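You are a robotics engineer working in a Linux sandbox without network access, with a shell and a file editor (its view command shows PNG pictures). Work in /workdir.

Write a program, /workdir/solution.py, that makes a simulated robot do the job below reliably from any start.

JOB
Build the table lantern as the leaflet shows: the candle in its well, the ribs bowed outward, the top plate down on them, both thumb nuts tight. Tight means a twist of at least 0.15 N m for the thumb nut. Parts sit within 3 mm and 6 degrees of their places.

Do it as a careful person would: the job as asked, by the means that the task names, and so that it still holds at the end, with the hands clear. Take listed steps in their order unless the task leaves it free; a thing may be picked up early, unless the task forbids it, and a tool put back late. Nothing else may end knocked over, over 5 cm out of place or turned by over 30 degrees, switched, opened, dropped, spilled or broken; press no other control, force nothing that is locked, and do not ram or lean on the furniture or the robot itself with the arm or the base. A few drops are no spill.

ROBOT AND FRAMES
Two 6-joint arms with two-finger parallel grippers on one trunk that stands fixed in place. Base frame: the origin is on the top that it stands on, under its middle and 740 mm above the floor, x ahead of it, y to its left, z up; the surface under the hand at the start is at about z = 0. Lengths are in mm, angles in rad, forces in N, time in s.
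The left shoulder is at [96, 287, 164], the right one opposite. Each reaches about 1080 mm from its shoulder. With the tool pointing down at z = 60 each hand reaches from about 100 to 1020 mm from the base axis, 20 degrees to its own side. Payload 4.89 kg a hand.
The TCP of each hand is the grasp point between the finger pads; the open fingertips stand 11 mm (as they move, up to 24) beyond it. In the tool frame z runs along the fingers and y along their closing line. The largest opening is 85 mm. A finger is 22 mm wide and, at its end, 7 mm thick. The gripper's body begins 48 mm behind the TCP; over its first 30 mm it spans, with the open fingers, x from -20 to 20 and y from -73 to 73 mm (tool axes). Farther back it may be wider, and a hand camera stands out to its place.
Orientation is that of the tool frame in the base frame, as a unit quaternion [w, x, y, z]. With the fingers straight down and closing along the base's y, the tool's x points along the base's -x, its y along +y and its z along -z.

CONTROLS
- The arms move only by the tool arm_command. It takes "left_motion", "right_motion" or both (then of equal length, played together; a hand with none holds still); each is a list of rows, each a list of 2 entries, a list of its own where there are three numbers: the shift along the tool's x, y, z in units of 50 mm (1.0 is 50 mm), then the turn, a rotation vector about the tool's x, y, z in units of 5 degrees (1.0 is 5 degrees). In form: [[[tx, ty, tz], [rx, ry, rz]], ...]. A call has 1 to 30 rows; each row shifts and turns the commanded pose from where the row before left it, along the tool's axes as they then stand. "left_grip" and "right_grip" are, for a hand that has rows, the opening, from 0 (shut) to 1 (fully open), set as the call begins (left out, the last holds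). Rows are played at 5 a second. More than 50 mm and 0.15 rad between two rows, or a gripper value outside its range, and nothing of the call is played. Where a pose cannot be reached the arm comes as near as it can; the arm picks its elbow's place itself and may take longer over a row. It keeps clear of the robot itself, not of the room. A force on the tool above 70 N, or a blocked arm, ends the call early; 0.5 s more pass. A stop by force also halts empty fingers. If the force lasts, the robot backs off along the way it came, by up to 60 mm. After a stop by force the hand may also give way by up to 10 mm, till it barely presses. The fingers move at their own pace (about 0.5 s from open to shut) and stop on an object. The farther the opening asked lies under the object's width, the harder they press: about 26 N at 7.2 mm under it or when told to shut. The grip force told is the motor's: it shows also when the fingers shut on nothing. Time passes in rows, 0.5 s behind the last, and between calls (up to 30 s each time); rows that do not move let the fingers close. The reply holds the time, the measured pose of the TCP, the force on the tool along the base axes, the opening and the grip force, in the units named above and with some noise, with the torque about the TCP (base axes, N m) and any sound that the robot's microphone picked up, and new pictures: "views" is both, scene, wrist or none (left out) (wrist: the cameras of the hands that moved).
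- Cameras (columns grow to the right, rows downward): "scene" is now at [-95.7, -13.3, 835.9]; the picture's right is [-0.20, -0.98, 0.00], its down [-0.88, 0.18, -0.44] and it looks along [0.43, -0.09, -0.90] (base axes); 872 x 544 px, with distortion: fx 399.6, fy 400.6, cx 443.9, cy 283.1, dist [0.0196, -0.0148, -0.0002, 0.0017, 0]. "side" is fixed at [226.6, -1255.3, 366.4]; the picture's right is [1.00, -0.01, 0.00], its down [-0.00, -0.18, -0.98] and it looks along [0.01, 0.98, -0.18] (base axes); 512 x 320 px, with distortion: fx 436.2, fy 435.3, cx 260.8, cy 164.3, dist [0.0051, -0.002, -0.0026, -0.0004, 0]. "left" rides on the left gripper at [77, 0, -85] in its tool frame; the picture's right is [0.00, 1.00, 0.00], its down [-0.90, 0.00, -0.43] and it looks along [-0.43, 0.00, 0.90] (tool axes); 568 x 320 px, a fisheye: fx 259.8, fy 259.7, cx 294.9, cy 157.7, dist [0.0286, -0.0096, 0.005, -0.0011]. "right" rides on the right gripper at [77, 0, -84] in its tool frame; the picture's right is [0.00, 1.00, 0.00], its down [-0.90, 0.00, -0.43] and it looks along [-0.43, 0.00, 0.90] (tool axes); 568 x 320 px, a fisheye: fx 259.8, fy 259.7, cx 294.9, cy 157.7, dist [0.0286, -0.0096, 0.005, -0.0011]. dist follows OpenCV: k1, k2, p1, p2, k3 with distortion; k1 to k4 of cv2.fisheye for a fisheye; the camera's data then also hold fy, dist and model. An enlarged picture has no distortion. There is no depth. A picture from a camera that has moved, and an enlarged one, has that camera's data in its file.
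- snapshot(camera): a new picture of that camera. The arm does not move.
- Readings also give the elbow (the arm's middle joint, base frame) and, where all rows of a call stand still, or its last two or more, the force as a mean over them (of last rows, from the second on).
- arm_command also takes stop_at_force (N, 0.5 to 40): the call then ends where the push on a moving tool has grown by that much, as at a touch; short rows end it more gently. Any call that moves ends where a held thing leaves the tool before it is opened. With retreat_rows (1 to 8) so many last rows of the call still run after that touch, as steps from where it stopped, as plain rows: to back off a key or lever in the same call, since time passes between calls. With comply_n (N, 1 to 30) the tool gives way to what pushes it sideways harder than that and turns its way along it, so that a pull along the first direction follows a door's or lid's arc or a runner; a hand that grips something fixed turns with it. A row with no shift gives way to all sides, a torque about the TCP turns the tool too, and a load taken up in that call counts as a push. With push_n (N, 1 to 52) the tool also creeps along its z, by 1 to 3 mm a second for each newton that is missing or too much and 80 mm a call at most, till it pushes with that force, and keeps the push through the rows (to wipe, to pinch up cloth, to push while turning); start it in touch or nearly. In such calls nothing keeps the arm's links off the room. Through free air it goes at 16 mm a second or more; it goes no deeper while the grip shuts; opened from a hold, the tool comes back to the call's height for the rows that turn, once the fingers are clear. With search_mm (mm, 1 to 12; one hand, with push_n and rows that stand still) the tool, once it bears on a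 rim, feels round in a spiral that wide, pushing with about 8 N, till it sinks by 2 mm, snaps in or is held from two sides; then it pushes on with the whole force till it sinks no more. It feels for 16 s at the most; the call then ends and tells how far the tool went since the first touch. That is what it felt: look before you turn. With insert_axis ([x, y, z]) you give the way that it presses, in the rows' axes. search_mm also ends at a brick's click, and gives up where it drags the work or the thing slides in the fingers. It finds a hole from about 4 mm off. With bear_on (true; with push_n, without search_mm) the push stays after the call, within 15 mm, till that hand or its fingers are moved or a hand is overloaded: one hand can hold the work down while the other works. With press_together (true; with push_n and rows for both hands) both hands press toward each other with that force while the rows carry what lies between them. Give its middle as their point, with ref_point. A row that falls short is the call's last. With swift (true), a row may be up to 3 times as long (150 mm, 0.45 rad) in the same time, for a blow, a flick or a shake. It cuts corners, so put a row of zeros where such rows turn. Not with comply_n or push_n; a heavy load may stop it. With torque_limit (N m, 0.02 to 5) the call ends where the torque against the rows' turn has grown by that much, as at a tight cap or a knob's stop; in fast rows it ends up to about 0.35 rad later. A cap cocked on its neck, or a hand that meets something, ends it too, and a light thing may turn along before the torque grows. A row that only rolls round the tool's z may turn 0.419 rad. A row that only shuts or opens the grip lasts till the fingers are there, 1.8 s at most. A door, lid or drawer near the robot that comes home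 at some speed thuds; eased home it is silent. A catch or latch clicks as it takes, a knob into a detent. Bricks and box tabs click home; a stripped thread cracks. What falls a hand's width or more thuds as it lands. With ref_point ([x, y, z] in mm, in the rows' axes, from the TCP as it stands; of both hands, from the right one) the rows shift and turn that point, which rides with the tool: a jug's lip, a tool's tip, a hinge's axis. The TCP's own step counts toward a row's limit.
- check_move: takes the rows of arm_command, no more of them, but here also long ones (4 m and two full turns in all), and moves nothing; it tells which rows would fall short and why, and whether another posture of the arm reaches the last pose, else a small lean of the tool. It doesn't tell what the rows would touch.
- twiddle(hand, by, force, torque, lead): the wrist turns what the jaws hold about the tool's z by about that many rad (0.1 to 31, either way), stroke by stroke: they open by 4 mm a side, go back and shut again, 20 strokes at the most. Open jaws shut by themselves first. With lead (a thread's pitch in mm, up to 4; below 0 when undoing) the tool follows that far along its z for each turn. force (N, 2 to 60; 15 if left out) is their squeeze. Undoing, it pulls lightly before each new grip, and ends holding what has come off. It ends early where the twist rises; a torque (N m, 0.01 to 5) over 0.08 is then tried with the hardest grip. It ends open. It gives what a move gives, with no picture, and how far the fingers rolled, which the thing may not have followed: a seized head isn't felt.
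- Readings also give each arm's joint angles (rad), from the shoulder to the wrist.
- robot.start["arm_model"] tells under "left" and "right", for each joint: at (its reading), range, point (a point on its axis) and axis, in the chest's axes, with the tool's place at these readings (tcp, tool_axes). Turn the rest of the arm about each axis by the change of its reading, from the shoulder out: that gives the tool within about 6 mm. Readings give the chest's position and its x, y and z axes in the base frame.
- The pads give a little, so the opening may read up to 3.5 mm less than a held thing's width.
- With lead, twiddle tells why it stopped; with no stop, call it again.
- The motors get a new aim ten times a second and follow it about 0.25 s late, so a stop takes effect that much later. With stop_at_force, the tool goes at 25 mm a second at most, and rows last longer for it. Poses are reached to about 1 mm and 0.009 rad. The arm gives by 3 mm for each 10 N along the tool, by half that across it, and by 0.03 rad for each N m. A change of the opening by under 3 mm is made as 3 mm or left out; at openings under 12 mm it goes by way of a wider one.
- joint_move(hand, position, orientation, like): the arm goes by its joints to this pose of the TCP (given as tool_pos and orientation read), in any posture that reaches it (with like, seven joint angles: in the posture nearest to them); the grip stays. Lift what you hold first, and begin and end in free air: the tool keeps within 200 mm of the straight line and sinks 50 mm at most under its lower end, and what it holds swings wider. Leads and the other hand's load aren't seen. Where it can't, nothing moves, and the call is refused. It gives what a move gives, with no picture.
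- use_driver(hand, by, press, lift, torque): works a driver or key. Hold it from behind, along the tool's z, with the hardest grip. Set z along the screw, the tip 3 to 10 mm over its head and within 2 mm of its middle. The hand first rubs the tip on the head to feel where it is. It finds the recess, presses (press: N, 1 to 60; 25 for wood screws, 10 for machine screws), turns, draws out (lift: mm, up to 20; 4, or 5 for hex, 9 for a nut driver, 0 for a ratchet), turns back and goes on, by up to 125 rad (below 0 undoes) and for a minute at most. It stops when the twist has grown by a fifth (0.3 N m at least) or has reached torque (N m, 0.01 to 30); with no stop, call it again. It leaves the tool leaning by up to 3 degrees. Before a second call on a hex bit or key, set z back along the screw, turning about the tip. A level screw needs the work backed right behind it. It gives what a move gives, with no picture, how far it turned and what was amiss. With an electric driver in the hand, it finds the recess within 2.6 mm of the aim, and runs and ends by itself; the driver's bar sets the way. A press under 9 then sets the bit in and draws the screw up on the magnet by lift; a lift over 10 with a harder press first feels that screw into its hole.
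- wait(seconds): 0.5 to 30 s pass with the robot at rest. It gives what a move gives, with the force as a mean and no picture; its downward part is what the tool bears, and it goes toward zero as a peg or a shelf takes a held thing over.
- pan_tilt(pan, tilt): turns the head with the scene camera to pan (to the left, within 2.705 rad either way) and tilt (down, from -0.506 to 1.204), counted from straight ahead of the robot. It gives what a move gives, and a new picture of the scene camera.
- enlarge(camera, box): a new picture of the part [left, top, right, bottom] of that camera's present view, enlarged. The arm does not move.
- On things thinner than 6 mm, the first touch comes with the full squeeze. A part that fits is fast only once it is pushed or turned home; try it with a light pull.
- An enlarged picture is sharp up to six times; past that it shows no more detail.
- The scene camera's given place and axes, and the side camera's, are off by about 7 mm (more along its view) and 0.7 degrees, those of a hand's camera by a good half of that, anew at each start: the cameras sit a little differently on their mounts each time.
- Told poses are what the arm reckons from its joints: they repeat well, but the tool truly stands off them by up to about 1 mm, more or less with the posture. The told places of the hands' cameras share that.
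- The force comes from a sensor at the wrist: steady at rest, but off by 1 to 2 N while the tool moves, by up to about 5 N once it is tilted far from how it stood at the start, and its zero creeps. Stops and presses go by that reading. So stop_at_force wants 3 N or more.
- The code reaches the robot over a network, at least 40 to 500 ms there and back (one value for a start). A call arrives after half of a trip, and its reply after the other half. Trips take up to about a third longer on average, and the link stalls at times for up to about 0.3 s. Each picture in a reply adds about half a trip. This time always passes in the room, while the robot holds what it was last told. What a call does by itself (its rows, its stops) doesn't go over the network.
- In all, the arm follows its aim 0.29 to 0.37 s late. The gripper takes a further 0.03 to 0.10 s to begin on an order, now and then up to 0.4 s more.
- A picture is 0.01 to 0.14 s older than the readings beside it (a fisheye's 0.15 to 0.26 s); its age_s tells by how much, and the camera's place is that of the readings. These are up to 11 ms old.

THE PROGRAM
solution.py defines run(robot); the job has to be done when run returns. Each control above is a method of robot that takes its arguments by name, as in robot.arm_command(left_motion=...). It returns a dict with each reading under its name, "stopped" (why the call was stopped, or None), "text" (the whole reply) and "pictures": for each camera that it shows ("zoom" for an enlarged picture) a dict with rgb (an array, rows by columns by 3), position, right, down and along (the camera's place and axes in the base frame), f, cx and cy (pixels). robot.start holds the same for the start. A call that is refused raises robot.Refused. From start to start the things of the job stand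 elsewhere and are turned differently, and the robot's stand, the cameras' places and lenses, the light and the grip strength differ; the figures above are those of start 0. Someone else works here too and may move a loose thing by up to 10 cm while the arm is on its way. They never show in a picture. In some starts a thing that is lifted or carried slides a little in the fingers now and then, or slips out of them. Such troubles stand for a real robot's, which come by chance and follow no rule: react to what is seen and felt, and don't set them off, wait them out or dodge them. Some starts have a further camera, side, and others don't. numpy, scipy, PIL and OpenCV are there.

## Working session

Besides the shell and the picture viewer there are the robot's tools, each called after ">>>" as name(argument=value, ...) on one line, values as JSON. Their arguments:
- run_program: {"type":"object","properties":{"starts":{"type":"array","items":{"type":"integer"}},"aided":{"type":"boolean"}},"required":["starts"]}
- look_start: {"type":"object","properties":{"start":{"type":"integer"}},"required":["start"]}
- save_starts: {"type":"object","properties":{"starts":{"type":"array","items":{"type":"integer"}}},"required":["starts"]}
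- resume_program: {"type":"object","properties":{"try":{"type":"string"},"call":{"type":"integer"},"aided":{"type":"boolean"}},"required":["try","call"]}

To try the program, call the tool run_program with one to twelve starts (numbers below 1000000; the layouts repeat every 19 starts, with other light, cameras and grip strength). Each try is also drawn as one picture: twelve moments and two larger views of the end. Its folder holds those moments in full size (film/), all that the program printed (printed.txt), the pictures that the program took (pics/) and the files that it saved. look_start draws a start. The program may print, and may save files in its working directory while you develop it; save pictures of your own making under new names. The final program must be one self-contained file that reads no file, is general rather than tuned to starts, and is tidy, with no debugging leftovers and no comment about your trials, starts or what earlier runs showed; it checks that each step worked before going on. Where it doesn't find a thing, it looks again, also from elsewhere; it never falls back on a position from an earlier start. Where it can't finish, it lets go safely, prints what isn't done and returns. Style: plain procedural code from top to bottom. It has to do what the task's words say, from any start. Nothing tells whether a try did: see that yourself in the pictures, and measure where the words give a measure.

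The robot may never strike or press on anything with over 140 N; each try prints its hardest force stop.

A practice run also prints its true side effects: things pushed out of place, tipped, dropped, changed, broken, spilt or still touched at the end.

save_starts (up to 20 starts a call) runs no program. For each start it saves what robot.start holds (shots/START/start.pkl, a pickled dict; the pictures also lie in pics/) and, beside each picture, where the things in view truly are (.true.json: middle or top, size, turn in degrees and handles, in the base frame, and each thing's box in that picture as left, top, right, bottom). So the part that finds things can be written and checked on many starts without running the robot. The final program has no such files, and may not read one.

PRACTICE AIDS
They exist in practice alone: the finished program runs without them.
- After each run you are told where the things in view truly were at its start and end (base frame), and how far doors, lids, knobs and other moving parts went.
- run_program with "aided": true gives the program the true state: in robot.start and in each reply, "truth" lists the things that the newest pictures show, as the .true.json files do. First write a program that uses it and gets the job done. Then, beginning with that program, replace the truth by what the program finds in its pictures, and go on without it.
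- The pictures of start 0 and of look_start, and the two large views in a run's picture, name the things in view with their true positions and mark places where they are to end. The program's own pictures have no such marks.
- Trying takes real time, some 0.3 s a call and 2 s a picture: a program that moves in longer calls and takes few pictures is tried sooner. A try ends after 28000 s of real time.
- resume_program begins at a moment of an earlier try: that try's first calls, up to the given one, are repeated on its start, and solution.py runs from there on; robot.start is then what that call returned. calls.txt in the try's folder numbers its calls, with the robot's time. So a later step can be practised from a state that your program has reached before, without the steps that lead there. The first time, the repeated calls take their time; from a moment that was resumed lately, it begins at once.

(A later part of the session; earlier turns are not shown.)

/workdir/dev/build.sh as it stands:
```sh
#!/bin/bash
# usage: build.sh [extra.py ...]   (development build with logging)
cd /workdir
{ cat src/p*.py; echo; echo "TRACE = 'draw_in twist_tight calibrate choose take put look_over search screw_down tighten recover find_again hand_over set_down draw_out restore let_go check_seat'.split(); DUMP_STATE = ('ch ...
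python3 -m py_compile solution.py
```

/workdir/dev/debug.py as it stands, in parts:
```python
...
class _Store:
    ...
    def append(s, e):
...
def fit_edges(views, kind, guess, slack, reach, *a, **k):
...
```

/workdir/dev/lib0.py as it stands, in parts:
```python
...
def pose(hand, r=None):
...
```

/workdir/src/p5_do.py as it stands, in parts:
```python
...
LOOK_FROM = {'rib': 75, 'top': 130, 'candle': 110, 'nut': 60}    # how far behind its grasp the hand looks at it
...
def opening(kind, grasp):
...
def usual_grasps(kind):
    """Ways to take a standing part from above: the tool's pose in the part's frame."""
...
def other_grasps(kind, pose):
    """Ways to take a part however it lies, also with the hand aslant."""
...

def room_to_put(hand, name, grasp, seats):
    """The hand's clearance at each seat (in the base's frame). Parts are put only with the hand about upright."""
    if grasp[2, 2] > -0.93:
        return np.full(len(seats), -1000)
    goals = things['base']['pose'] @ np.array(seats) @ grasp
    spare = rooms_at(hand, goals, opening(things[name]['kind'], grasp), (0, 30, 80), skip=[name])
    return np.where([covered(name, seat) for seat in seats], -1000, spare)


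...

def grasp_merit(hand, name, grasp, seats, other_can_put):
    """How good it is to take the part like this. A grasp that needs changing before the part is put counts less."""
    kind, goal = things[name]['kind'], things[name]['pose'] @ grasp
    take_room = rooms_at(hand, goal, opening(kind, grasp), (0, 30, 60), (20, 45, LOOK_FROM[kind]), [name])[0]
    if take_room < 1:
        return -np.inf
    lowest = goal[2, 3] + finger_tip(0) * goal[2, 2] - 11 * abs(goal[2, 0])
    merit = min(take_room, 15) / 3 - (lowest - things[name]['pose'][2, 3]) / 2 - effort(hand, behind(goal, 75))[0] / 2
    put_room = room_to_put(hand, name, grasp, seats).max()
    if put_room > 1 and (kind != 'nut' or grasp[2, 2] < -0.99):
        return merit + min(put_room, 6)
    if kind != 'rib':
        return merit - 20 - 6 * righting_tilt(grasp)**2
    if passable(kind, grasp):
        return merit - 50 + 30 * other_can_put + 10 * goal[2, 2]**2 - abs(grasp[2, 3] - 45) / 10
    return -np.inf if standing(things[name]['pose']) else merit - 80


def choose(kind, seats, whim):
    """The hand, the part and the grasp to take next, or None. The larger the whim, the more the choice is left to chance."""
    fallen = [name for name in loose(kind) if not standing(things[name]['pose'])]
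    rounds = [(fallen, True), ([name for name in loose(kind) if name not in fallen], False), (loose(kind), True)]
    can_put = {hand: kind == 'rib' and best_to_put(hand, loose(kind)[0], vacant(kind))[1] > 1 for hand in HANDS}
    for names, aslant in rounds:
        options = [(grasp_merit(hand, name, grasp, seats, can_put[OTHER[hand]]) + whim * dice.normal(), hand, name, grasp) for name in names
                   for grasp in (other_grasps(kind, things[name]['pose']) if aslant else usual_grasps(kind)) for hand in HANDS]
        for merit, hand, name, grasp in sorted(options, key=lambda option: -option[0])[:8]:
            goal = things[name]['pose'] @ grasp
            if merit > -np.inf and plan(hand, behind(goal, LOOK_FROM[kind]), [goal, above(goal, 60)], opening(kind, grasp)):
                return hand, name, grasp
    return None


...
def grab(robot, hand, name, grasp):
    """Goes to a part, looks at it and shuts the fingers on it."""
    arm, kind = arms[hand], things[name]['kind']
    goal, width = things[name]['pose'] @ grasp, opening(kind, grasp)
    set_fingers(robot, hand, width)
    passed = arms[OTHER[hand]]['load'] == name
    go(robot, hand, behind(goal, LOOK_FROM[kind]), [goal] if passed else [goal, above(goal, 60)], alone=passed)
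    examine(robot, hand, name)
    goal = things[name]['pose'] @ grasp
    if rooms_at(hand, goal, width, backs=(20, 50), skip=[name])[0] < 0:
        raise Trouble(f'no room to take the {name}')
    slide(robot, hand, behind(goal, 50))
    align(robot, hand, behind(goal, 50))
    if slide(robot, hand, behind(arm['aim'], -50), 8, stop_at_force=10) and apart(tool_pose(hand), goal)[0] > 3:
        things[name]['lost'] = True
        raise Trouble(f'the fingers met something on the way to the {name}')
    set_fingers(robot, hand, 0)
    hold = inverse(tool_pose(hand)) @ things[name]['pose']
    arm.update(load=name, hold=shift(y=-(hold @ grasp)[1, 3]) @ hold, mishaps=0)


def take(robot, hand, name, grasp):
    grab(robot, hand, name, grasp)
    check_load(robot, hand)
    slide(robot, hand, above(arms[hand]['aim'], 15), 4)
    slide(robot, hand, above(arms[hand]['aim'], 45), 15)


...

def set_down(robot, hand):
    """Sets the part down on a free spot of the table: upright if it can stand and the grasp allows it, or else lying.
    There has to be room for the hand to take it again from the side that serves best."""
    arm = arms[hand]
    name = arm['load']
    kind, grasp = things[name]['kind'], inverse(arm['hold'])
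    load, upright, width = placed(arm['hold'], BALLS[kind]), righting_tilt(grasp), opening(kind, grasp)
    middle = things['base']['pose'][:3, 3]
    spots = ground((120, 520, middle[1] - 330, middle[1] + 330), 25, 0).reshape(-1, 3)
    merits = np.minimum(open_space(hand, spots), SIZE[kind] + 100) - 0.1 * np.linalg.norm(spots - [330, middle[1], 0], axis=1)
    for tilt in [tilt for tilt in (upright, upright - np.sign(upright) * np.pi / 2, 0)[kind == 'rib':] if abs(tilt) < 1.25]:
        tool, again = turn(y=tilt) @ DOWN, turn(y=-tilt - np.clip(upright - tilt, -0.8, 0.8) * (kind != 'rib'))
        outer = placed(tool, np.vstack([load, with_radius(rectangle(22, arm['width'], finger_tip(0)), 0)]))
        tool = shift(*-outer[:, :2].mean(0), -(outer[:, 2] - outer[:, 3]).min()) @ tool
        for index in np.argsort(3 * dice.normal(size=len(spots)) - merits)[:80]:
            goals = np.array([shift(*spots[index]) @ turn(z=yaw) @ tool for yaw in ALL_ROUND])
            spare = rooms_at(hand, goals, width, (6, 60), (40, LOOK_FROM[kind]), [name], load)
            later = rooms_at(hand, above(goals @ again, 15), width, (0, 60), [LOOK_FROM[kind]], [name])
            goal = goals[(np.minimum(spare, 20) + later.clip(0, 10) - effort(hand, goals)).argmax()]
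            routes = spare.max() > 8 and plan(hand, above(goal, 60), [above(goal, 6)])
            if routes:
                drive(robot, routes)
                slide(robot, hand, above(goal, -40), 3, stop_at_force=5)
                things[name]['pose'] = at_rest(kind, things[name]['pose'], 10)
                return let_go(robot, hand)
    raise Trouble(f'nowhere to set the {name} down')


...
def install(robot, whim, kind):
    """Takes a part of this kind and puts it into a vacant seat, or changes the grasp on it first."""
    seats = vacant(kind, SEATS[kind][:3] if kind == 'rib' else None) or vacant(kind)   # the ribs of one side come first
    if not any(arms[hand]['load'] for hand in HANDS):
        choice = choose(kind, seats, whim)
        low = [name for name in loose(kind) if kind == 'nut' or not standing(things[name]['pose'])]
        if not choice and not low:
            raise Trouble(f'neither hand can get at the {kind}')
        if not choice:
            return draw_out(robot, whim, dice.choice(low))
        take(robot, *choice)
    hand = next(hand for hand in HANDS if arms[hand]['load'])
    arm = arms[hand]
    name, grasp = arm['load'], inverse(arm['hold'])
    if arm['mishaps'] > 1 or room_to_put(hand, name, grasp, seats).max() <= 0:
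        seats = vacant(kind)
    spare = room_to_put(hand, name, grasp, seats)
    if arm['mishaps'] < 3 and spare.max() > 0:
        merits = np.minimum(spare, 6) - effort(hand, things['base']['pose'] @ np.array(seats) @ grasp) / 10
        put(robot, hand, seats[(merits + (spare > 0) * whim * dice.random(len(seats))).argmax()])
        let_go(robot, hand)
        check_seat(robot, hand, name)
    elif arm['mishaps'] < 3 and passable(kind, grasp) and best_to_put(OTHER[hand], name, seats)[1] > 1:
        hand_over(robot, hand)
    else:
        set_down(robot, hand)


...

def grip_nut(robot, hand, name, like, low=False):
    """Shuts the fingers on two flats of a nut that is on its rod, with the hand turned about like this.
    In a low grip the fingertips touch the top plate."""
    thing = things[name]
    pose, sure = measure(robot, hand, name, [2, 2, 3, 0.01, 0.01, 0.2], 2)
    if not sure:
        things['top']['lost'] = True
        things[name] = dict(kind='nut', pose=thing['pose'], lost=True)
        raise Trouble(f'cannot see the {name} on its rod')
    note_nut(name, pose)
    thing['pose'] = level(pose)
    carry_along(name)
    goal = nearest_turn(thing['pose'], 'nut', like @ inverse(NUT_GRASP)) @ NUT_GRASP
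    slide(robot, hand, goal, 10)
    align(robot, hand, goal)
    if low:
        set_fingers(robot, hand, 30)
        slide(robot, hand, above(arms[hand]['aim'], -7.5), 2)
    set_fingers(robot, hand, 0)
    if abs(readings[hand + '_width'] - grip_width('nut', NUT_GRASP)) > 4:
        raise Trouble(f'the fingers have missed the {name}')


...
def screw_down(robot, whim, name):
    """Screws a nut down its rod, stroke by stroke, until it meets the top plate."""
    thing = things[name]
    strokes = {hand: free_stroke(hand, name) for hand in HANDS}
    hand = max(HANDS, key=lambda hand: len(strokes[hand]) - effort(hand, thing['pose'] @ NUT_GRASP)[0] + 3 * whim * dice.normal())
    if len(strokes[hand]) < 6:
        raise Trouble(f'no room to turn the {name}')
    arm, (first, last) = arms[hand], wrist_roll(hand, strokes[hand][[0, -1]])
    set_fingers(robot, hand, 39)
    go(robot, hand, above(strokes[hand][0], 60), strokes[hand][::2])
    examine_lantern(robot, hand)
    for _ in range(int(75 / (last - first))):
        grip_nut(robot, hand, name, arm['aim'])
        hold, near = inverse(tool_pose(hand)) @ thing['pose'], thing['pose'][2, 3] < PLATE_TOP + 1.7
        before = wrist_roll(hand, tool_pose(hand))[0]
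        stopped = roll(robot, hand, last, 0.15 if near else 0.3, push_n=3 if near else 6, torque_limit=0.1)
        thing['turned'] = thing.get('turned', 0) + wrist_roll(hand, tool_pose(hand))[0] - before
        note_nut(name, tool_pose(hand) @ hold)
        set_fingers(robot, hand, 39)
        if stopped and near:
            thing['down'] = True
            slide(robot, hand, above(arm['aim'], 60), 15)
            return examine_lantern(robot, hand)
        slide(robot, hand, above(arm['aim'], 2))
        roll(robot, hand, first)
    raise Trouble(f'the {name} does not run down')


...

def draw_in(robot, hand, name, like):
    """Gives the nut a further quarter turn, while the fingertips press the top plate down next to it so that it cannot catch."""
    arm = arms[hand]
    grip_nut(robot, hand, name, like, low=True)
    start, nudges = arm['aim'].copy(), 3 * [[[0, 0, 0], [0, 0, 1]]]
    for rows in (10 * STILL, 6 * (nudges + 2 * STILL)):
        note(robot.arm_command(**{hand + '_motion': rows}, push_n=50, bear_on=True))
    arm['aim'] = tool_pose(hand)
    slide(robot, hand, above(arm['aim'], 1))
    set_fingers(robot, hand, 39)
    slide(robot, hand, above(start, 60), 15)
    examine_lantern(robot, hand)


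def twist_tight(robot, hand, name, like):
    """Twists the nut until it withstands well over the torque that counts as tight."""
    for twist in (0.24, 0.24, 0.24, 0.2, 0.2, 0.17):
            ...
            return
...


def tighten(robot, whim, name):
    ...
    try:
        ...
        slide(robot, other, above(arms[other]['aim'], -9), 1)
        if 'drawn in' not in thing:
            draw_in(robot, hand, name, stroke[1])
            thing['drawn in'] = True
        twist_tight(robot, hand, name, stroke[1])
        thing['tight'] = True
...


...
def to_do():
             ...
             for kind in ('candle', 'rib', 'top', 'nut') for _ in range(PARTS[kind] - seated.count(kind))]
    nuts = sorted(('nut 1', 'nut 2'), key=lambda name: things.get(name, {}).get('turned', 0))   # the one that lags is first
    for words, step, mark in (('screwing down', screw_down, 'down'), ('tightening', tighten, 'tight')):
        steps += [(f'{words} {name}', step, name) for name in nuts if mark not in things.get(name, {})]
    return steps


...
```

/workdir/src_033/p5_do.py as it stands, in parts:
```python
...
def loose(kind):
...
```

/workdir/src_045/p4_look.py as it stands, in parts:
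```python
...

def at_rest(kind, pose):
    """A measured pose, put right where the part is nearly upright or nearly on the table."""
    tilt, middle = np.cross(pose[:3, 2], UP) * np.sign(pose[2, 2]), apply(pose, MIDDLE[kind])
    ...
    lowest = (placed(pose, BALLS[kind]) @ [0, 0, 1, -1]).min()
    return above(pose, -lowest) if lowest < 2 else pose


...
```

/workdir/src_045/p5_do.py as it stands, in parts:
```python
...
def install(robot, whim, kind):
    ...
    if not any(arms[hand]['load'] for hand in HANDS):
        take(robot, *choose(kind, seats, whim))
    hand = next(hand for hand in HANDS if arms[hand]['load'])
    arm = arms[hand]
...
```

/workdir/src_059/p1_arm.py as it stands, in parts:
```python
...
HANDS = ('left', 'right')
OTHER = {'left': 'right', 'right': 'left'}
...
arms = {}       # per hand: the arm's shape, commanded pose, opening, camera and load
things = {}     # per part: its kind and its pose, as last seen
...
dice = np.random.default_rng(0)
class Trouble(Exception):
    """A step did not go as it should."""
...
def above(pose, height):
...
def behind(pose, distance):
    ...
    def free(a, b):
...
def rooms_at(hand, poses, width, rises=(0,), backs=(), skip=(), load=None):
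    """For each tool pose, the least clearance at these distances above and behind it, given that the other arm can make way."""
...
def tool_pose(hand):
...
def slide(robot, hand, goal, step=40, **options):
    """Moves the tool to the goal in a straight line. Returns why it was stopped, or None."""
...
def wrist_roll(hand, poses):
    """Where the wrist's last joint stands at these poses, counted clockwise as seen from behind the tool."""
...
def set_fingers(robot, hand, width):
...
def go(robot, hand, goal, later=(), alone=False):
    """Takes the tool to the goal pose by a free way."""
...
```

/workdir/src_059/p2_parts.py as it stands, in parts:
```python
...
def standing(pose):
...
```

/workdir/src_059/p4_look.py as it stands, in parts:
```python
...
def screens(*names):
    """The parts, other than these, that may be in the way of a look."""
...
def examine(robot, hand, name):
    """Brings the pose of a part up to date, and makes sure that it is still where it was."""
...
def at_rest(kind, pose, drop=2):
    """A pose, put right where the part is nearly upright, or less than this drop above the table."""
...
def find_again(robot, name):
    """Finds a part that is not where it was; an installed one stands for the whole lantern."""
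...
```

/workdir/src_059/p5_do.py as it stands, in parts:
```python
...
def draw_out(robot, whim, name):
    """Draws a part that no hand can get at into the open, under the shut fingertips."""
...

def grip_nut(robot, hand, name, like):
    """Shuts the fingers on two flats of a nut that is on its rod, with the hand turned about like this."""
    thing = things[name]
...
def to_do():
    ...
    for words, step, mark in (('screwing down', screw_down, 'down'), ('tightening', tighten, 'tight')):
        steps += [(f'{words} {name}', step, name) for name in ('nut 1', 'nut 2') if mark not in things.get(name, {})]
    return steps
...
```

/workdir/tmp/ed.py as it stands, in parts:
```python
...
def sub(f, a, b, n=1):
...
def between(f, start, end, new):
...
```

```bash
cd /workdir; cat src/p4_look.py
```

```text
# ---------------------------------------------------------------- looking round

LIKELY = {'base': 1.0, 'top': 1.3, 'rib': 1.0, 'candle': 1.4, 'nut': 1.4}   # a find's pattern score plus twice its edge share
SURE = {'base': 0.45, 'top': 0.45, 'rib': 0.4, 'candle': 0.4, 'nut': 0.5}   # the share of edges that confirms it from close by
LOOKOUTS = [(300, 300), (300, -300), (130, 230), (480, 330), (300, 480), (170, 0), (450, -330), (420, 0), (150, -250)]


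def get_ready(robot):
    """Learns the arms and cameras from the first readings, and lifts both hands."""
    note(robot.start)
    for hand in HANDS:
        picture = robot.start['pictures'][hand]
        mount = inverse(tool_pose(hand)) @ camera_pose(picture)
        arms[hand] = arm_shape(robot.start, hand)
        arms[hand].update({'aim': tool_pose(hand), 'width': 85.0, 'load': None, 'mishaps': 0, 'lens': picture,
                           'mount': mount, 'told mount': mount})
    balls = np.vstack([arm_balls(hand, joints_now(hand)) for hand in HANDS])
    room['walls'] = np.maximum((balls[:, :2] + balls[:, 3:]).max(0) - 10, [570, 530])
    room['floor'] = 200.0
    room['fixed'] = {'mast': np.vstack([beads([-10, 0, 0], [-10, 0, 50], 72, 30), beads([-20, 0, 70], [-110, 0, 840], 45, 30)])}
    for hand in HANDS:
        aim = arms[hand]['aim']
        slide(robot, hand, shift(z=max(380 - aim[2, 3], 0)) @ aim, **{hand + '_grip': 1.0})


def viewpoint(point, height, yaw, aside):
    """The tool's pose, fingers down at this height, from which its camera sees the point well clear of the fingers."""
    depth = height + 85 - point[2]
    return shift(point[0], point[1], height) @ turn(z=yaw) @ shift(77 - 0.38 * depth, aside * depth) @ DOWN


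def look_over(robot, point, height, earlier=()):
    """Takes a hand, an empty one if it can, to where it sees the point from above,
    and from another side than the earlier views did. Returns that hand, or None."""
    poses = np.array([viewpoint(point, height + more, yaw, aside) for more in (0, 70) for yaw in ALL_ROUND for aside in (0, 0.5, -0.5)])
    seen = unit(np.array([point - UP] + [eye_of(view)[:3, 3] for view in earlier]) - point)
    options = []
    for hand in HANDS:
        eyes, balls = (poses @ arms[hand]['mount'])[:, :3, 3], obstacles(hand)
        ways = unit(eyes - point)
        fresh = cdist(ways, seen).min(1).clip(0, 0.55)
        blocked = (link_gap(eyes, point + 40 * ways, balls[None, :, :3]) < balls[:, 3]).any(1)
        spare = rooms_at(hand, poses, arms[hand]['width'], load=load_balls(hand))
        merits = (np.minimum(spare, 30) / 10 + 30 * fresh + 40 * ways[:, 2] - 8 * blocked + dice.random(len(poses))
                  - effort(hand, poses) - poses[:, 2, 3] / 30 - 20 * bool(arms[hand]['load']))
        options += [(merits[index], hand, poses[index]) for index in np.flatnonzero((spare > 5) & (fresh > 0.15))]
    for _, hand, pose in sorted(options, key=lambda option: -option[0])[:8]:
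        routes = plan(hand, pose)
        if routes:
            drive(robot, routes)
            return hand
    return None


def first_looks(robot):
    """Pictures ahead and back from where the hands stand, to find the walls and the leaflets."""
    views = [snapshot(robot, hand) for hand in HANDS]
    map_room(views)
    for hand in HANDS:
        for roll in (2.7, -2.7, 2.0, -2.0, 1.4, -1.4):
            routes = plan(hand, posture(hand, [*joints_now(hand)[:5], roll])[0][0], alone=True)
            if routes:
                drive(robot, routes)
                views.append(snapshot(robot, hand))
                break
    map_room(views)
    return views


def confirm(views, kind, pose):
    """Fits a standing part to the pictures that show it best. Returns its pose and the share of edges that fit."""
    points = apply(pose, BALLS[kind][::3, :3])
    ways = np.array([eye_of(view)[:3, 3] - pose[:3, 3] for view in views])
    glare = (kind == 'nut') & (unit(ways)[:, 2] > 0.95)
    merits = np.array([in_sight(view, points).mean() for view in views]) / np.linalg.norm(ways, axis=1) / (1 + 3 * glare)
    best = [views[index] for index in np.argsort(-merits)[:4] if merits[index] > 0]
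    pivot, fits = shift(12 * (kind == 'rib')), []
    for yaw in (0, 0.25, -0.25) if kind == 'rib' else (0,):
        guess = pose @ pivot @ turn(z=yaw) @ inverse(pivot)
        fits.append(fit_edges(best, kind, guess, [4, 4, 0, 0, 0, 0.15 * (kind != 'candle')], 4, pivot=pivot)[:2])
        if fits[-1][1] > 0.5:
            break
    pose, share = max(fits, key=lambda fit: fit[1])
    return (with_handle(views, pose) if kind == 'top' else pose), share


def search(robot, kind, count, views, height=0.0):
    """Poses of so many parts of this kind that stand at this height, from these pictures and as many more, from elsewhere,
    as it takes. The more of the table has been seen, the less clearly the best finds have to show."""
    for looks, lookout in enumerate([*LOOKOUTS, None]):
        finds = [(score, *confirm(views, kind, pose)) for score, pose in spot(views, kind, 2 * count + 1, height)]
        merits = np.array([score + 2 * share for score, _, share in finds])
        best = np.argsort(-merits)[:count]
        if merits[best[-1]] > LIKELY[kind] * (1 - looks / 70):
            return [finds[index][1] for index in best]
        hand = lookout and look_over(robot, (*lookout, 0), 330)
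        if hand:
            views.append(snapshot(robot, hand))
    raise Trouble(f'cannot find every {kind}')


def points_of(kind, pose):
    return apply(pose, EDGES[kind][:, :3])


def calibrate(robot, hand, views):
    """Finds how the camera truly sits on the hand, and the base's pose, from looks at it from several sides."""
    base = things['base']['pose']
    first = 1 if joints_now(hand)[5] < 0 else -1
    spots = [shift(base[0, 3] + x, base[1, 3] + y, z) @ DOWN
             for z in (260, 310, 360) for x, y in ((0, 0), (60, 0), (0, -60), (0, 60), (100, -80), (100, 80))]
    close = {0: [], 90: []}
    for roll, aside in ((-2.4, 0), (-0.8, 0), (0.8, 0), (2.4, 0), (2.4, 90)):
        poses = [posture(hand, [*joints[:5], first * roll])[0][0] @ shift(y=way * aside)
                 for joints in joints_for(hand, spots) for way in (-1, 1)]
        pose = next((pose for pose in poses if rooms_at(hand, pose, 85)[0] > 5), None)
        if pose is not None:
            go(robot, hand, pose)
            close[aside] += filter(None, [close_up(robot, hand, points_of('base', base))])
            views.append(snapshot(robot, hand))
    if len(close[0]) < 3:
        raise Trouble(f'the {hand} hand cannot look at the base')
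    mount, both = arms[hand]['mount'], close[0] + close[90]
    # The look from aside tells how the camera is turned about the tool's axis; the rest is truer without it.
    for chosen, reach, yaw_slack in ((both, 10, 0.2), (both, 2, 0.2), (close[0], 1.5, 0), (close[0], 1, 0)):
        base, share, error = fit_edges(chosen, 'base', base, [20, 20, 0.3, 0.01, 0.01, yaw_slack], reach,
                                       mount_slack=[4, 4, 4, 0.01, 0.01, 0.01])
        base = above(level(base), -base[2, 3])
        arms[hand]['mount'] = arms[hand]['mount'] @ error
    if share < 0.6:
        arms[hand]['mount'] = mount
        raise Trouble(f'the base does not show clearly to the {hand} hand')
    things['base']['pose'] = with_rods(both, base)


def with_rods(views, base):
    """The base's pose, turned so that its x axis runs through the rods."""
    poses = [base @ turn(z=k * np.pi / 3) for k in range(3)]
    return max(poses, key=lambda pose: fit_edges(views, 'rods', pose, [0.1, 0.1, 0, 0.001, 0.001, 0], 0.6)[1])


def with_handle(views, top):
    """The top plate's pose, turned so that its y axis runs along the handle."""
    handle = beads([0, -26, 42], [0, 26, 42], 0, 3)[:, :3]
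    return max((top @ turn(z=k * np.pi / 3) for k in range(3)), key=lambda pose: share_of(views, 'rib', apply(pose, handle)))


def survey(robot, whim):
    """Finds the room's bounds and every part, and calibrates both hand cameras."""
    things.clear()
    views = first_looks(robot)
    if whim:
        views += look_round(robot, dice.uniform([200, -200, 0], [400, 300, 0]), 330)
    things['base'] = dict(kind='base', pose=search(robot, 'base', 1, views)[0], seat=np.eye(4))
    for hand in HANDS[::-1]:
        calibrate(robot, hand, views)
    map_room(views)
    for kind in ('top', 'rib', 'candle', 'nut'):
        for index, pose in enumerate(search(robot, kind, PARTS[kind], views, BASE_TOP * (kind == 'rib'))):
            things[f'{kind} {index + 1}' if PARTS[kind] > 1 else kind] = dict(kind=kind, pose=pose)
            if kind == 'rib':
                room['fixed'][f'rack {index + 1}'] = placed(pose, BALLS['rack'])
    room['floor'] = 0.0
    return True


# ---------------------------------------------------------------- looking closely

def screens(*names):
    """The parts, other than these, that may be in the way of a look."""
    return np.vstack([placed(thing['pose'], SCREENS[thing['kind']]) for name, thing in things.items() if name not in names])


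def measure(robot, hand, name, slack, reach, pivot=np.eye(4)):
    """Fits a part to a close-up of where it should be. Returns its pose and whether it is surely there."""
    kind, guess = things[name]['kind'], things[name]['pose']
    view = close_up(robot, hand, points_of(kind, guess))
    if view is None:
        return guess, False
    guesses = [guess @ turn(z=k * np.pi / 18) for k in range(3 if kind == 'nut' else 1)]
    pose, share, _ = max((fit_edges([view], kind, pose, slack, reach, screens(name), pivot) for pose in guesses), key=lambda fit: fit[1])
    if share < 0.65:
        again = fit_edges([view], kind, pose, slack, 2 * reach, screens(name), pivot)
        pose, share = again[:2] if again[1] > share + 0.1 else (pose, share)
    return nearest_turn(pose, kind, guess), share > SURE[kind]


def examine(robot, hand, name):
    """Brings the pose of a part up to date, and makes sure that it is still where it was."""
    thing = things[name]
    kind, before = thing['kind'], thing['pose']
    pivot = inverse(before) @ shift(*apply(before, MIDDLE[kind] * [1, 1, 0]))
    spin = 0 if kind == 'candle' and standing(before) else 0.1
    pose, sure = measure(robot, hand, name, [5, 5, 0.5, 0.003, 0.003, spin], 4, pivot)
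    thing['lost'] = not sure
    if sure:
        thing['pose'] = level(pose) if before[2, 2] > 0.9999 else pose
    distance, angle = apart(thing['pose'], before)
    if 'seat' in thing:
        carry_along(name)
    if not sure or distance > 8 or angle > 0.3:
        raise Trouble(f'the {name} is not where it was')


def carry_along(name):
    """Puts all parts of the lantern where they are by the pose of this one."""
    base = things[name]['pose'] @ inverse(things[name]['seat'])
    for thing in things.values():
        if 'seat' in thing:
            thing['pose'] = base @ thing['seat']


def examine_lantern(robot, hand):
    examine(robot, hand, 'top' if 'seat' in things['top'] else 'base')


def holds(hand):
    arm = arms[hand]
    return abs(readings[hand + '_width'] - grip_width(things[arm['load']]['kind'], inverse(arm['hold']))) < 4


def check_load(robot, hand):
    """Makes sure that the hand still holds its part, and measures how the part sits in the fingers,
    in which it may have slid. Returns the tool's pose as the picture tells it."""
    arm = arms[hand]
    name = arm['load']
    kind = things[name]['kind']
    if not holds(hand):
        raise Trouble(f'the {name} is not in the fingers')
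    guess = tool_pose(hand) @ arm['hold']
    view = close_up(robot, hand, np.vstack([points_of(kind, guess), points_of(kind, above(guess, -15))]))
    guess = view['tool'] @ arm['hold']
    pivot = inverse(arm['hold']) @ shift(z=8)

    def fit(pose, slack, reach):
        return fit_edges([view], kind, pose, slack, reach, screens(name), pivot)[:2]

    pose, share = fit(guess, [0.4, 0.4, 0.6, 0.01, 0.006, 0.01], 1.5)
    if share < 0.85:
        loose = [2, 0.5, 2, 0.01, 0.03, 0.01]
        slid = max((fit(above(guess, -drop), loose, 2) for drop in np.arange(-30, 46, 3)), key=lambda found: found[1])
        for _ in range(3):
            slid = fit(slid[0], loose, 2)
        if slid[1] > share + 0.05:
            pose, share = slid
    if share < SURE[kind]:
        raise Trouble(f'cannot see how the {name} sits in the fingers')
    arm['hold'] = inverse(view['tool']) @ pose
    things[name]['pose'] = pose
    return view['tool']


# ---------------------------------------------------------------- finding a part again

def look_round(robot, point, height, size=None):
    """Pictures of a point from three sides; close-ups, if the size of the thing there is given."""
    views = []
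    for _ in range(3):
        hand = look_over(robot, point, height, views)
        if hand:
            views += filter(None, [close_up(robot, hand, point + polygon(size, 8)) if size else snapshot(robot, hand)])
    return views


def make_out(views, name, rough):
    """The pose of a part that lies anyhow near this rough one, from close-ups, and the share of its edges that fit."""
    kind = things[name]['kind']
    point, pivot, reach = apply(rough, MIDDLE[kind]), shift(*MIDDLE[kind]), SIZE[kind] + 25
    _, poses = sift(views, name, table_round(point, reach), reach / 50, point[2] + reach)
    features = np.c_[(poses @ pivot)[:, :3, 3], 12 * poses[:, :3, 2], 12 * poses[:, :3, 0] * (kind in ('rib', 'top'))]
    guesses = [rough, *poses[distinct(features, 6, 6)]]
    if kind == 'rib':
        guesses += [guess @ shift(z=RIB_HEIGHT) @ turn(x=np.pi) for guess in guesses[:3]]
    elif kind == 'nut':
        guesses += [shift(*features[0, :3]) @ turn(x=flip) @ inverse(pivot) for flip in (0, np.pi)]
    fits = []
    for pose in guesses:
        for reach in (4, 2):
            pose, share, _ = fit_edges(views, kind, pose, [3, 3, 3, 0.1, 0.1, 0.1], reach, screens(name), pivot)
        foot = fit_edges(views, 'foot', pose, [0.1, 0.1, 0.1, 0, 0, 0], 0.7, screens(name))[1] if kind == 'rib' else 0
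        fits.append((share + foot / 4, share, pose))
    _, share, pose = max(fits, key=lambda fit: fit[0])
    return at_rest(kind, pose), share


def at_rest(kind, pose, drop=2):
    """A pose, put right where the part is nearly upright, or less than this drop above the table."""
    tilt, middle = np.cross(pose[:3, 2], UP) * np.sign(pose[2, 2]), apply(pose, MIDDLE[kind])
    if np.linalg.norm(tilt) < (0.25 if kind == 'nut' else 0.05):
        pose = shift(*middle) @ turn(*tilt) @ shift(*-middle) @ pose
    elif kind == 'candle':
        pose = pose @ turn(z=np.arctan2(pose[2, 1], pose[2, 0]))
    lowest = (placed(pose, BALLS[kind]) @ [0, 0, 1, -1]).min()
    return above(pose, -lowest) if lowest < drop else pose


def find_part(robot, name):
    """The pose of a part that has been dropped or moved. Looks round where it was, and then farther afield."""
    kind, last = things[name]['kind'], things[name]['pose'][:3, 3] * [1, 1, 0]
    views, tried = look_round(robot, last, 300), []
    lookouts = sorted(LOOKOUTS, key=lambda lookout: np.hypot(*(lookout - last[:2])))
    for reach, more in ((280, []), (400, lookouts[:3]), (2000, lookouts[3:])):
        views += [snapshot(robot, hand) for hand in (look_over(robot, (*lookout, 0), 330) for lookout in more) if hand]
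        scores, poses = sift(views, name, table_round(last, reach), 3 if reach < 500 else 4, 190)
        points = (poses @ shift(*MIDDLE[kind]))[scores > max(scores[0] - 0.3, -0.1), :3, 3]
        for index in distinct(points, SIZE[kind] + 15, 3):
            if all(np.linalg.norm(points[index] - other) > 15 for other in tried):
                tried.append(points[index])
                close = look_round(robot, points[index], 220 + points[index, 2] / 2, SIZE[kind] + 12)
                pose, share = make_out(close, name, poses[index]) if len(close) > 1 else (None, 0)
                if share > SURE[kind]:
                    return pose
    raise Trouble(f'cannot find the {name}')


def find_again(robot, name):
    """Finds a part that is not where it was; an installed one stands for the whole lantern."""
    thing = things[name]
    kind, last = thing['kind'], thing['pose']
    if 'seat' in thing:
        pose = search(robot, kind, 1, look_round(robot, last[:3, 3], 330), last[2, 3])[0]
        if kind == 'base':
            pose = with_rods(look_round(robot, above(pose, 80)[:3, 3], 280, 90), pose)
        thing['pose'] = nearest_turn(pose, kind, last)
        carry_along(name)
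    else:
        thing['pose'] = find_part(robot, name)
    thing['lost'] = False
```

```bash
cd /workdir; cp -r src src_065; cat tmp/ed.py; cat > tmp/e66.py <<'EOF'
import sys; sys.path.insert(0, 'tmp')
from ed import *
f = 'src/p5_do.py'
between(f, 'def draw_in(', 'def twist_tight(', '')
sub(f, """        if 'drawn in' not in thing:
            draw_in(robot, hand, name, stroke[1])
            thing['drawn in'] = True
""", "")
sub(f, '''def grip_nut(robot, hand, name, like, low=False):
    """Shuts the fingers on two flats of a nut that is on its rod, with the hand turned about like this.
    In a low grip the fingertips touch the top plate."""''', '''def grip_nut(robot, hand, name, like):
    """Shuts the fingers on two flats of a nut that is on its rod, with the hand turned about like this."""''')
sub(f, """    if low:
        set_fingers(robot, hand, 30)
        slide(robot, hand, above(arms[hand]['aim'], -7.5), 2)
""", "")
sub(f, """        before = wrist_roll(hand, tool_pose(hand))[0]
""", "")
sub(f, """        thing['turned'] = thing.get('turned', 0) + wrist_roll(hand, tool_pose(hand))[0] - before
""", "")
sub(f, """    nuts = sorted(('nut 1', 'nut 2'), key=lambda name: things.get(name, {}).get('turned', 0))   # the one that lags is first
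""", "")
sub(f, "for name in nuts if mark not in", "for name in ('nut 1', 'nut 2') if mark not in")

sub(f, '''def room_to_put(hand''', '''def lifted(kind, pose, distance):
    """Where the hand goes with a part that it has taken: back along the fingers with a small one, straight up with the others."""
    return (behind if kind in ('nut', 'candle') else above)(pose, distance)


def room_to_take(hand, name, grasp):
    """The hand's clearance close to the part, provided that the rest of the way there and back is free."""
    kind, goal = things[name]['kind'], things[name]['pose'] @ grasp
    near = [goal, behind(goal, 20), lifted(kind, goal, 30)]
    far = [behind(goal, 45), behind(goal, LOOK_FROM[kind]), lifted(kind, goal, 60)]
    spare = rooms_at(hand, near + far, opening(kind, grasp), skip=[name])
    return spare.min() if spare[3:].min() > 1 else -1000


def room_to_put(hand''')
sub(f, '''def grasp_merit(hand, name, grasp, seats, other_can_put):''', '''def grasp_merit(hand, name, grasp, needed, seats, other_can_put):''')
sub(f, """    take_room = rooms_at(hand, goal, opening(kind, grasp), (0, 30, 60), (20, 45, LOOK_FROM[kind]), [name])[0]
    if take_room < 1:
        return -np.inf
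""", """    take_room = room_to_take(hand, name, grasp)
    if take_room < needed:
        return -np.inf
""")
sub(f, "merit = min(take_room, 15) / 3 - (lowest", "merit = min(take_room / 3, 5, 3 * take_room) - (lowest")
sub(f, """    rounds = [(fallen, True), ([name for name in loose(kind) if name not in fallen], False), (loose(kind), True)]
""", """    upright = [name for name in loose(kind) if name not in fallen]
    rounds = [(fallen, True, 1), (upright, False, 1), (loose(kind), True, 1), (loose(kind), True, -12)]   # at last, into the margins
""")
sub(f, """    for names, aslant in rounds:
        options = [(grasp_merit(hand, name, grasp, seats, can_put[OTHER[hand]]) + whim * dice.normal(), hand, name, grasp) for name in names
                   for grasp in (other_grasps(kind, things[name]['pose']) if aslant else usual_grasps(kind)) for hand in HANDS]
""", """    for names, aslant, needed in rounds:
        options = [(grasp_merit(hand, name, grasp, needed, seats, can_put[OTHER[hand]]) + whim * dice.normal(), hand, name, grasp)
                   for name in names for hand in HANDS
                   for grasp in (other_grasps(kind, things[name]['pose']) if aslant else usual_grasps(kind))]
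""")
sub(f, """[goal, above(goal, 60)], opening(kind, grasp)):
                return hand, name, grasp
    return None
""", """[goal, lifted(kind, goal, 60)], opening(kind, grasp)):
                return hand, name, grasp
    raise Trouble(f'neither hand can get at the {kind}')
""")
sub(f, "The hand, the part and the grasp to take next, or None. The", "The hand, the part and the grasp to take next. The")
sub(f, """    go(robot, hand, behind(goal, LOOK_FROM[kind]), [goal] if passed else [goal, above(goal, 60)], alone=passed)
    examine(robot, hand, name)
    goal = things[name]['pose'] @ grasp
    if rooms_at(hand, goal, width, backs=(20, 50), skip=[name])[0] < 0:
""", """    go(robot, hand, behind(goal, LOOK_FROM[kind]), [goal] if passed else [goal, lifted(kind, goal, 60)], alone=passed)
    examine(robot, hand, name)
    planned, goal = goal, things[name]['pose'] @ grasp
    expected, spare = rooms_at(hand, [planned, goal], width, backs=(20, 50), skip=[name])
    if spare < min(expected - 2, 0):
""")
sub(f, """    slide(robot, hand, above(arms[hand]['aim'], 15), 4)
    slide(robot, hand, above(arms[hand]['aim'], 45), 15)
""", """    for distance, step in ((15, 4), (45, 15)):
        slide(robot, hand, lifted(things[name]['kind'], arms[hand]['aim'], distance), step)
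""")
sub(f, """        choice = choose(kind, seats, whim)
        low = [name for name in loose(kind) if kind == 'nut' or not standing(things[name]['pose'])]
        if not choice and not low:
            raise Trouble(f'neither hand can get at the {kind}')
        if not choice:
            return draw_out(robot, whim, dice.choice(low))
        take(robot, *choice)
""", """        take(robot, *choose(kind, seats, whim))
""")
sub(f, """    else:
        set_down(robot, hand)


# ---------------------------------------------------------------- the nuts""", """    else:
        set_down(robot, hand)
        find_again(robot, name)


# ---------------------------------------------------------------- the nuts""")
sub(f, """                things[name]['pose'] = at_rest(kind, things[name]['pose'], 10)
""", """                things[name]['lost'] = True
""")
f = 'src/p4_look.py'
sub(f, '''def at_rest(kind, pose, drop=2):
    """A pose, put right where the part is nearly upright, or less than this drop above the table."""''', '''def at_rest(kind, pose):
    """A pose, put right where the part is nearly upright, or nearly on the table."""''')
sub(f, "if lowest < drop else", "if lowest < 2 else")
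sub(f, """        foot = fit_edges(views, 'foot', pose, [0.1, 0.1, 0.1, 0, 0, 0], 0.7, screens(name))[1] if kind == 'rib' else 0
        fits.append((share + foot / 4, share, pose))
""", """        merit = share
        if kind == 'rib':   # its ends are much alike: the foot tells, and it is more likely to be at the bottom
            merit += fit_edges(views, 'foot', pose, [0.1, 0.1, 0.1, 0, 0, 0], 0.7, screens(name))[1] / 4 + pose[2, 2] / 10
        fits.append((merit, share, pose))
""")
EOF
python3 tmp/e66.py && grep -n "def draw_in\|draw_out\|def twist_tight" src/*.py; grep -n -A3 "return max(options, key=lambda option: option\[0\])" src/p5_do.py; cat dev/x10.py; cat dev/debug.py
```

```text
import re
def sub(f, a, b, n=1):
    s = open('src/' + f).read()
    assert s.count(a) >= 1, (f, a)
    assert n == 0 or s.count(a) == n, (f, a, s.count(a))
    open('src/' + f, 'w').write(s.replace(a, b))
def between(f, start, end, new):
    s = open('src/' + f).read()
    i = s.index(start); j = s.index(end, i) if end else len(s)
    open('src/' + f, 'w').write(s[:i] + new + s[j:])
419:    return max(options, key=lambda option: option[0])[1:]
420-
421-
422-def draw_in(robot, hand, name, like):

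# development only: lets the part fall on purpose, to exercise the recovery
_plan_drops = []
_put0 = put
def put(robot, hand, seat):
    arm = arms[hand]; name = arm['load']; kind = things[name]['kind']
    done = sum(t['kind'] == kind and 'seat' in t for t in things.values())
    for d in _plan_drops:
        if d[0] == kind and done >= d[1]:
            _plan_drops.remove(d)
            goal = above(things['base']['pose'] @ seat, ENTRY[kind]) @ inverse(arm['hold'])
            for k in range(60):
                if d[2] == 'over': g = shift(*dice.normal(size=2) * 6, dice.uniform(20, 60)) @ goal
                else:
                    u = dice.uniform(0.1, 0.7); g = arm['aim'].copy(); g[:2, 3] += u * (goal - g)[:2, 3] + dice.normal(size=2) * 15; g[2, 3] += dice.uniform(0, 130)
                routes = rooms_at(hand, g, arm['width'], load=load_balls(hand))[0] > 2 and plan(hand, g)
                if routes: break
            drive(robot, routes)
            _p('DROP', name, d[2], _ps(things[name]['pose'])); print('DROP', name, d[2])
            set_fingers(robot, hand, arm['width'] + 7)
            set_fingers(robot, hand, arm['width'] + 4)
            things[name]['lost'] = True; arm['load'] = None
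            raise Trouble('dropped')
    return _put0(robot, hand, seat)
_run0 = run
def run(robot):
    global dice
    dice = np.random.default_rng(int(abs(robot.start['left_tool_pos'][0] + robot.start['pictures']['left']['rgb'].sum())))
    _plan_drops[:] = DROPS()
    _run0(robot)
def DROPS(): return [('candle', 0, 'way'), ('nut', 0, 'way'), ('nut', 1, 'way' if dice.random() < 0.6 else 'over')]


# ================= development logging (not part of the program)
import pickle, copy, time as _time, traceback as _tb
np.set_printoptions(suppress=True, precision=2, linewidth=200)
_states = {}
_log = open('log.txt', 'w', buffering=1)
class _Store:
    '''keeps entries on disk; each picture once'''
    seen = {}
    def __init__(s, tag): s.tag, s.n = tag, 0
    def __len__(s): return s.n
    def append(s, e):
        vs = []
        for v in e['views']:
            if '_id' not in v:
                v['_id'] = _Store.seen['n'] = _Store.seen.get('n', 0) + 1
                pickle.dump(('view', v['_id'], dict({k: x for k, x in v.items() if k not in ('tones', 'rgb')}, png=cv2.imencode('.png', v['rgb'])[1])), _disk)
            vs.append(v['_id'])
        pickle.dump((s.tag, s.n, dict(e, views=vs)), _disk); _disk.flush(); s.n += 1
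_disk = open('log.stream', 'wb')
_fits, _spots = _Store('fits'), _Store('spots')
_depth, _calls, _scores, _quiet, _truth = [0], [0], [], [0], {}
def _p(*a): print('%4d %4.0f' % (_calls[0], readings.get('clock', 0)) + ' ' * _depth[0], *a, file=_log)
def _ps(T): return '(%.1f %.1f %.1f|%.1f t%.1f)' % (*T[:3, 3], np.degrees(yaw_of(T)), np.degrees(np.arccos(np.clip(abs(T[2, 2]), 0, 1))))
def _short(a):
    if isinstance(a, np.ndarray): return _ps(a) if a.shape == (4, 4) else str(a) if a.size < 7 else '..'
    if isinstance(a, (list, tuple)): return '[' + ' '.join(map(_short, a)) + ']' if len(a) < 7 else '[%d]' % len(a)
    if isinstance(a, (float, np.floating)): return '%.2f' % a
    if isinstance(a, (str, int, bool, np.bool_)) or a is None: return str(a)
    return ''
def _trace(name):
    f = globals().get(name)
    if f is None: return
    def g(*a, **k):
        if name in DUMP_STATE: _states[_calls[0]] = copy.deepcopy(({h: dict(a, lens=dict(a['lens'], rgb=None)) for h, a in arms.items()}, things, room, {k: v for k, v in readings.items() if k != 'truth'}))
        _p(name, *map(_short, a)); _depth[0] += 1
        try:
            r = f(*a, **k)
            if r is not None: _p('->', _short(r))
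            return r
        except Trouble as e:
            if not hasattr(e, 'seen'): e.seen = 1; _p('TROUBLE', e)
            raise
        finally: _depth[0] -= 1
    globals()[name] = g
for _n in TRACE: _trace(_n)
_fit = fit_edges
def fit_edges(views, kind, guess, slack, reach, *a, **k):
    r = _fit(views, kind, guess, slack, reach, *a, **k)
    if _quiet[0] == 2: _tmp.append(dict(views=views, kind=kind, guess=guess, slack=slack, reach=reach, a=a, k=k, r=r, mount={h: arms[h]['mount'] for h in HANDS}))
    if _quiet[0]: return r
    d = inverse(guess) @ r[0]
    _p('fit#%d' % len(_fits), kind, '%.2f' % r[1], _ps(r[0]), d[:3, 3], np.degrees(rotvec(d)))
    _fits.append(dict(views=views, kind=kind, guess=guess, slack=slack, reach=reach, a=a, k=k, r=r, mount={h: arms[h]['mount'] for h in HANDS}))
    return r
_spot = spot
def spot(views, kind, count, *a, **k):
    r = _spot(views, kind, count, *a, **k)
    _p('spot#%d' % len(_spots), kind, len(views))
    _scores[:] = [s for s, p in r]
    _spots.append(dict(views=list(views), kind=kind, count=count, a=a, room=copy.deepcopy(room), mount={h: arms[h]['mount'] for h in HANDS}))
    return r
_confirm = confirm
def confirm(views, kind, pose):
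    _quiet[0] = 1; r = _confirm(views, kind, pose); _quiet[0] = 0
    sc = _scores.pop(0) if _scores else 0
    if sc + 2 * r[1] > LIKELY[kind] - 0.25: _p('  cand %.2f+%.2f=%.2f' % (sc, r[1], sc + 2 * r[1]), _ps(r[0]), '' if sc + 2 * r[1] > LIKELY[kind] else 'no')
    return r
_check = check_load
def check_load(robot, hand):
    _quiet[0] = 2; h0 = arms[hand]['hold']; _tmp.clear()
    try: return _check(robot, hand)
    finally:
        _quiet[0] = 0
        if _tmp:
            f = max(_tmp, key=lambda f: f['r'][1]); d = inverse(h0) @ arms[hand]['hold']
            _p(' load#%d' % len(_fits), f['kind'], '%.2f (first %.2f)' % (f['r'][1], _tmp[0]['r'][1]), _ps(things[arms[hand]['load']]['pose']), d[:3, 3], np.degrees(rotvec(d)), 'SLID' if abs(d[2, 3]) > 2 else ''); _fits.append(f)
_tmp = []
_map = map_room
def map_room(views):
    _spots.append(dict(views=list(views), kind='room', room=copy.deepcopy(room), mount={h: arms[h]['mount'] for h in HANDS}))
    r = _map(views)
    _p('room#%d' % (len(_spots) - 1), room['walls'], [k[-1] for k in room['fixed'] if 'leaflet' in k], *['%.2f(%d %d|%d)' % (s, *p[:2, 3], np.degrees(yaw_of(p))) for s, p in r or []])
    return r
_play = play
def play(robot, hand, poses, **k):
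    r = _play(robot, hand, poses, **k)
    if r or any('grip' not in x for x in k): _p('play', hand, k, _ps(tool_pose(hand)), 'short', (tool_pose(hand) - poses[-1])[:3, 3], 'F', readings[hand + '_ft_force'], 'w', readings[hand + '_width'], (r or '')[:150])
    return r
class _Robot:
    def __init__(s, robot): s.robot = robot; s.start = robot.start; s.Refused = robot.Refused
    def __getattr__(s, n):
        def f(**k):
            try: r = getattr(s.robot, n)(**k)
            finally: _calls[0] += 1
            if n in ('twiddle',) or 'search_mm' in k or 'torque_limit' in k:
                h = k.get('hand') or ('left' if 'left_motion' in k else 'right'); _p(n, {a: b for a, b in k.items() if 'motion' not in a}, r[h + '_tool_pos'], 'roll', r[h + '_joint angles'][-1], 'F', r['left_ft_force'], r['right_ft_force'], 'T', r[h + '_wrist_torque'][2], r[h + '_gripper_force'], '|'.join(l for l in r['text'].split('\n') if not l.startswith(('left', 'right', 'chest', 'head', 'clock')))[:130])
            if 'truth' in r: _truth[_calls[0]] = r['truth']
            return r
        return f
_sift = sift
def sift(views, name, *a):
    r = _sift(views, name, *a); kind = things[name]['kind']; c = (r[1] @ shift(*MIDDLE[kind]))[:, :3, 3]
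    _p('sift#%d' % len(_spots), len(views), *['%.2f(%d %d %d t%d)' % (r[0][k], *c[k], np.degrees(np.arccos(r[1][k, 2, 2].clip(-1, 1)))) for k in distinct(c, 30, 3)])
    _spots.append(dict(views=list(views), name=name, a=a, room=copy.deepcopy(room), things=copy.deepcopy(things), mount={h: arms[h]['mount'] for h in HANDS}, best=r[1][0]))
    return r
_make_out = make_out
def make_out(views, name, rough):
    _quiet[0] = 1
    try: r = _make_out(views, name, rough)
    finally: _quiet[0] = 0
    _p('made out#%d' % len(_fits), name, '%.2f' % r[1], _ps(r[0]), 'axis', r[0][:3, 2])
    _fits.append(dict(views=views, rough=rough, name=name, things=copy.deepcopy(things), room=copy.deepcopy(room), kind=things[name]['kind'], r=r, a=(screens(name),), mount={h: arms[h]['mount'] for h in HANDS}))
    return r
_run = run
_calls[0] = globals().get('FIRST_CALL', 0)
def run(robot):
    t = _time.time()
    try: _run(_Robot(robot))
    except Exception: print('\n'.join(l[:150] for l in _tb.format_exc().split('\n') if '^^' not in l and '~~' not in l and ', in g' not in l and 'f(*a' not in l)[-500:], file=_log); print(_tb.format_exc().split('\n')[-2])
    _p('end; real', round(_time.time() - t), 'cpu', round(_time.process_time()), 'MB', __import__('resource').getrusage(0).ru_maxrss // 1024)
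    pickle.dump(dict(arms=arms, room=room, things=things, calls=_calls[0], states=_states, truth=_truth), open('log.pkl', 'wb'))Traceback (most recent call last):
  File "/workdir/tmp/e66.py", line 4, in <module>
    between(f, 'def draw_in(', 'def twist_tight(', '')
    ~~~~~~~^^^^^^^^^^^^^^^^^^^^^^^^^^^^^^^^^^^^^^^^^^^
  File "/workdir/tmp/ed.py", line 8, in between
    s = open('src/' + f).read()
        ~~~~^^^^^^^^^^^^
FileNotFoundError: [Errno 2] No such file or directory: 'src/src/p5_do.py'
```

```bash
cd /workdir; sed -i "s#'src/p5_do.py'#'p5_do.py'#; s#'src/p4_look.py'#'p4_look.py'#" tmp/e66.py && python3 tmp/e66.py && grep -n "def draw_in\|draw_out\|def twist_tight" src/*.py; sed -i "s/draw_in //; s/ draw_out//" dev/build.sh; dev/build.sh; python3 -m pyflakes solution.py 2>&1 | head; cat dev/off.py | head -40
```

```text
src/p5_do.py:428:def twist_tight(robot, hand, name, like):
python3.13: No module named pyflakes
import sys, pickle, glob, cv2, numpy as np, time, types
np.set_printoptions(suppress=True, precision=2, linewidth=200)
S = types.ModuleType('S')
src = ''.join(open(f).read() for f in sorted(glob.glob('/workdir/src/p*.py')))
exec(compile(src, 'src', 'exec'), S.__dict__)
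sys.path.insert(0, '/workdir/dev')
from mont import montage
def load(run):
    L = pickle.load(open(glob.glob(f'/workdir/runs/{run}*')[0] + '/log.pkl', 'rb'))
    stream = glob.glob(f'/workdir/runs/{run}*')[0] + '/log.stream'
    if 'fits' not in L:
        L['fits'], L['spots'], V = [], [], {}
        with open(stream, 'rb') as f:
            while f.peek(1):
                tag, n, e = pickle.load(f)
                if tag == 'view': e['rgb'] = cv2.imdecode(e.pop('png'), 1); V[n] = e
                else: e['views'] = [V[i] for i in e['views']]; L[tag].append(e)
    for k in ('arms', 'room', 'things'):
        getattr(S, k).clear(); getattr(S, k).update(L[k])
    return L
def use(e):
    for h in S.HANDS: S.arms[h]['mount'] = e['mount'][h]
    if 'room' in e:
        S.room.clear(); S.room.update({k: (dict(v) if isinstance(v, dict) else np.copy(v)) for k, v in e['room'].items()})
def ps(T): return '(%.1f %.1f %.1f|%.1f t%.1f)' % (*T[:3, 3], np.degrees(S.yaw_of(T)), np.degrees(np.arccos(np.clip(abs(T[2, 2]), 0, 1))))
def show(m): return ' '.join('%.2f(%d %d|%d)' % (s, *p[:2, 3], np.degrees(S.yaw_of(p))) for s, p in m)
def draw(view, kind, pose, balls=np.zeros((0, 4)), size=568):
    im = np.ascontiguousarray(view['rgb'][..., ::-1]); k = size / im.shape[1]
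    im = cv2.resize(im, None, fx=k, fy=k, interpolation=cv2.INTER_CUBIC)
    f = S.find_edges(view, S.eye_of(view), S.EDGES[kind], pose, balls, 0.6)
    if f is not None:
        px = S.project(view, S.apply(pose, f[0])); ok = f[4] & (abs(((px - f[1]) * f[2]).sum(1) / f[3]) < 0.3)
        for p, o in zip(px, ok): cv2.circle(im, tuple(np.round(((p + 0.5) * k - 0.5) * 16).astype(int)), 20, (0, 255, 0) if o else (0, 0, 255), -1, cv2.LINE_AA, 4)
    return im
import copy
def state(L, call):
    for d,v in zip((S.arms,S.things,S.room,S.readings), copy.deepcopy(L['states'][call])): d.clear(); d.update(v)
```

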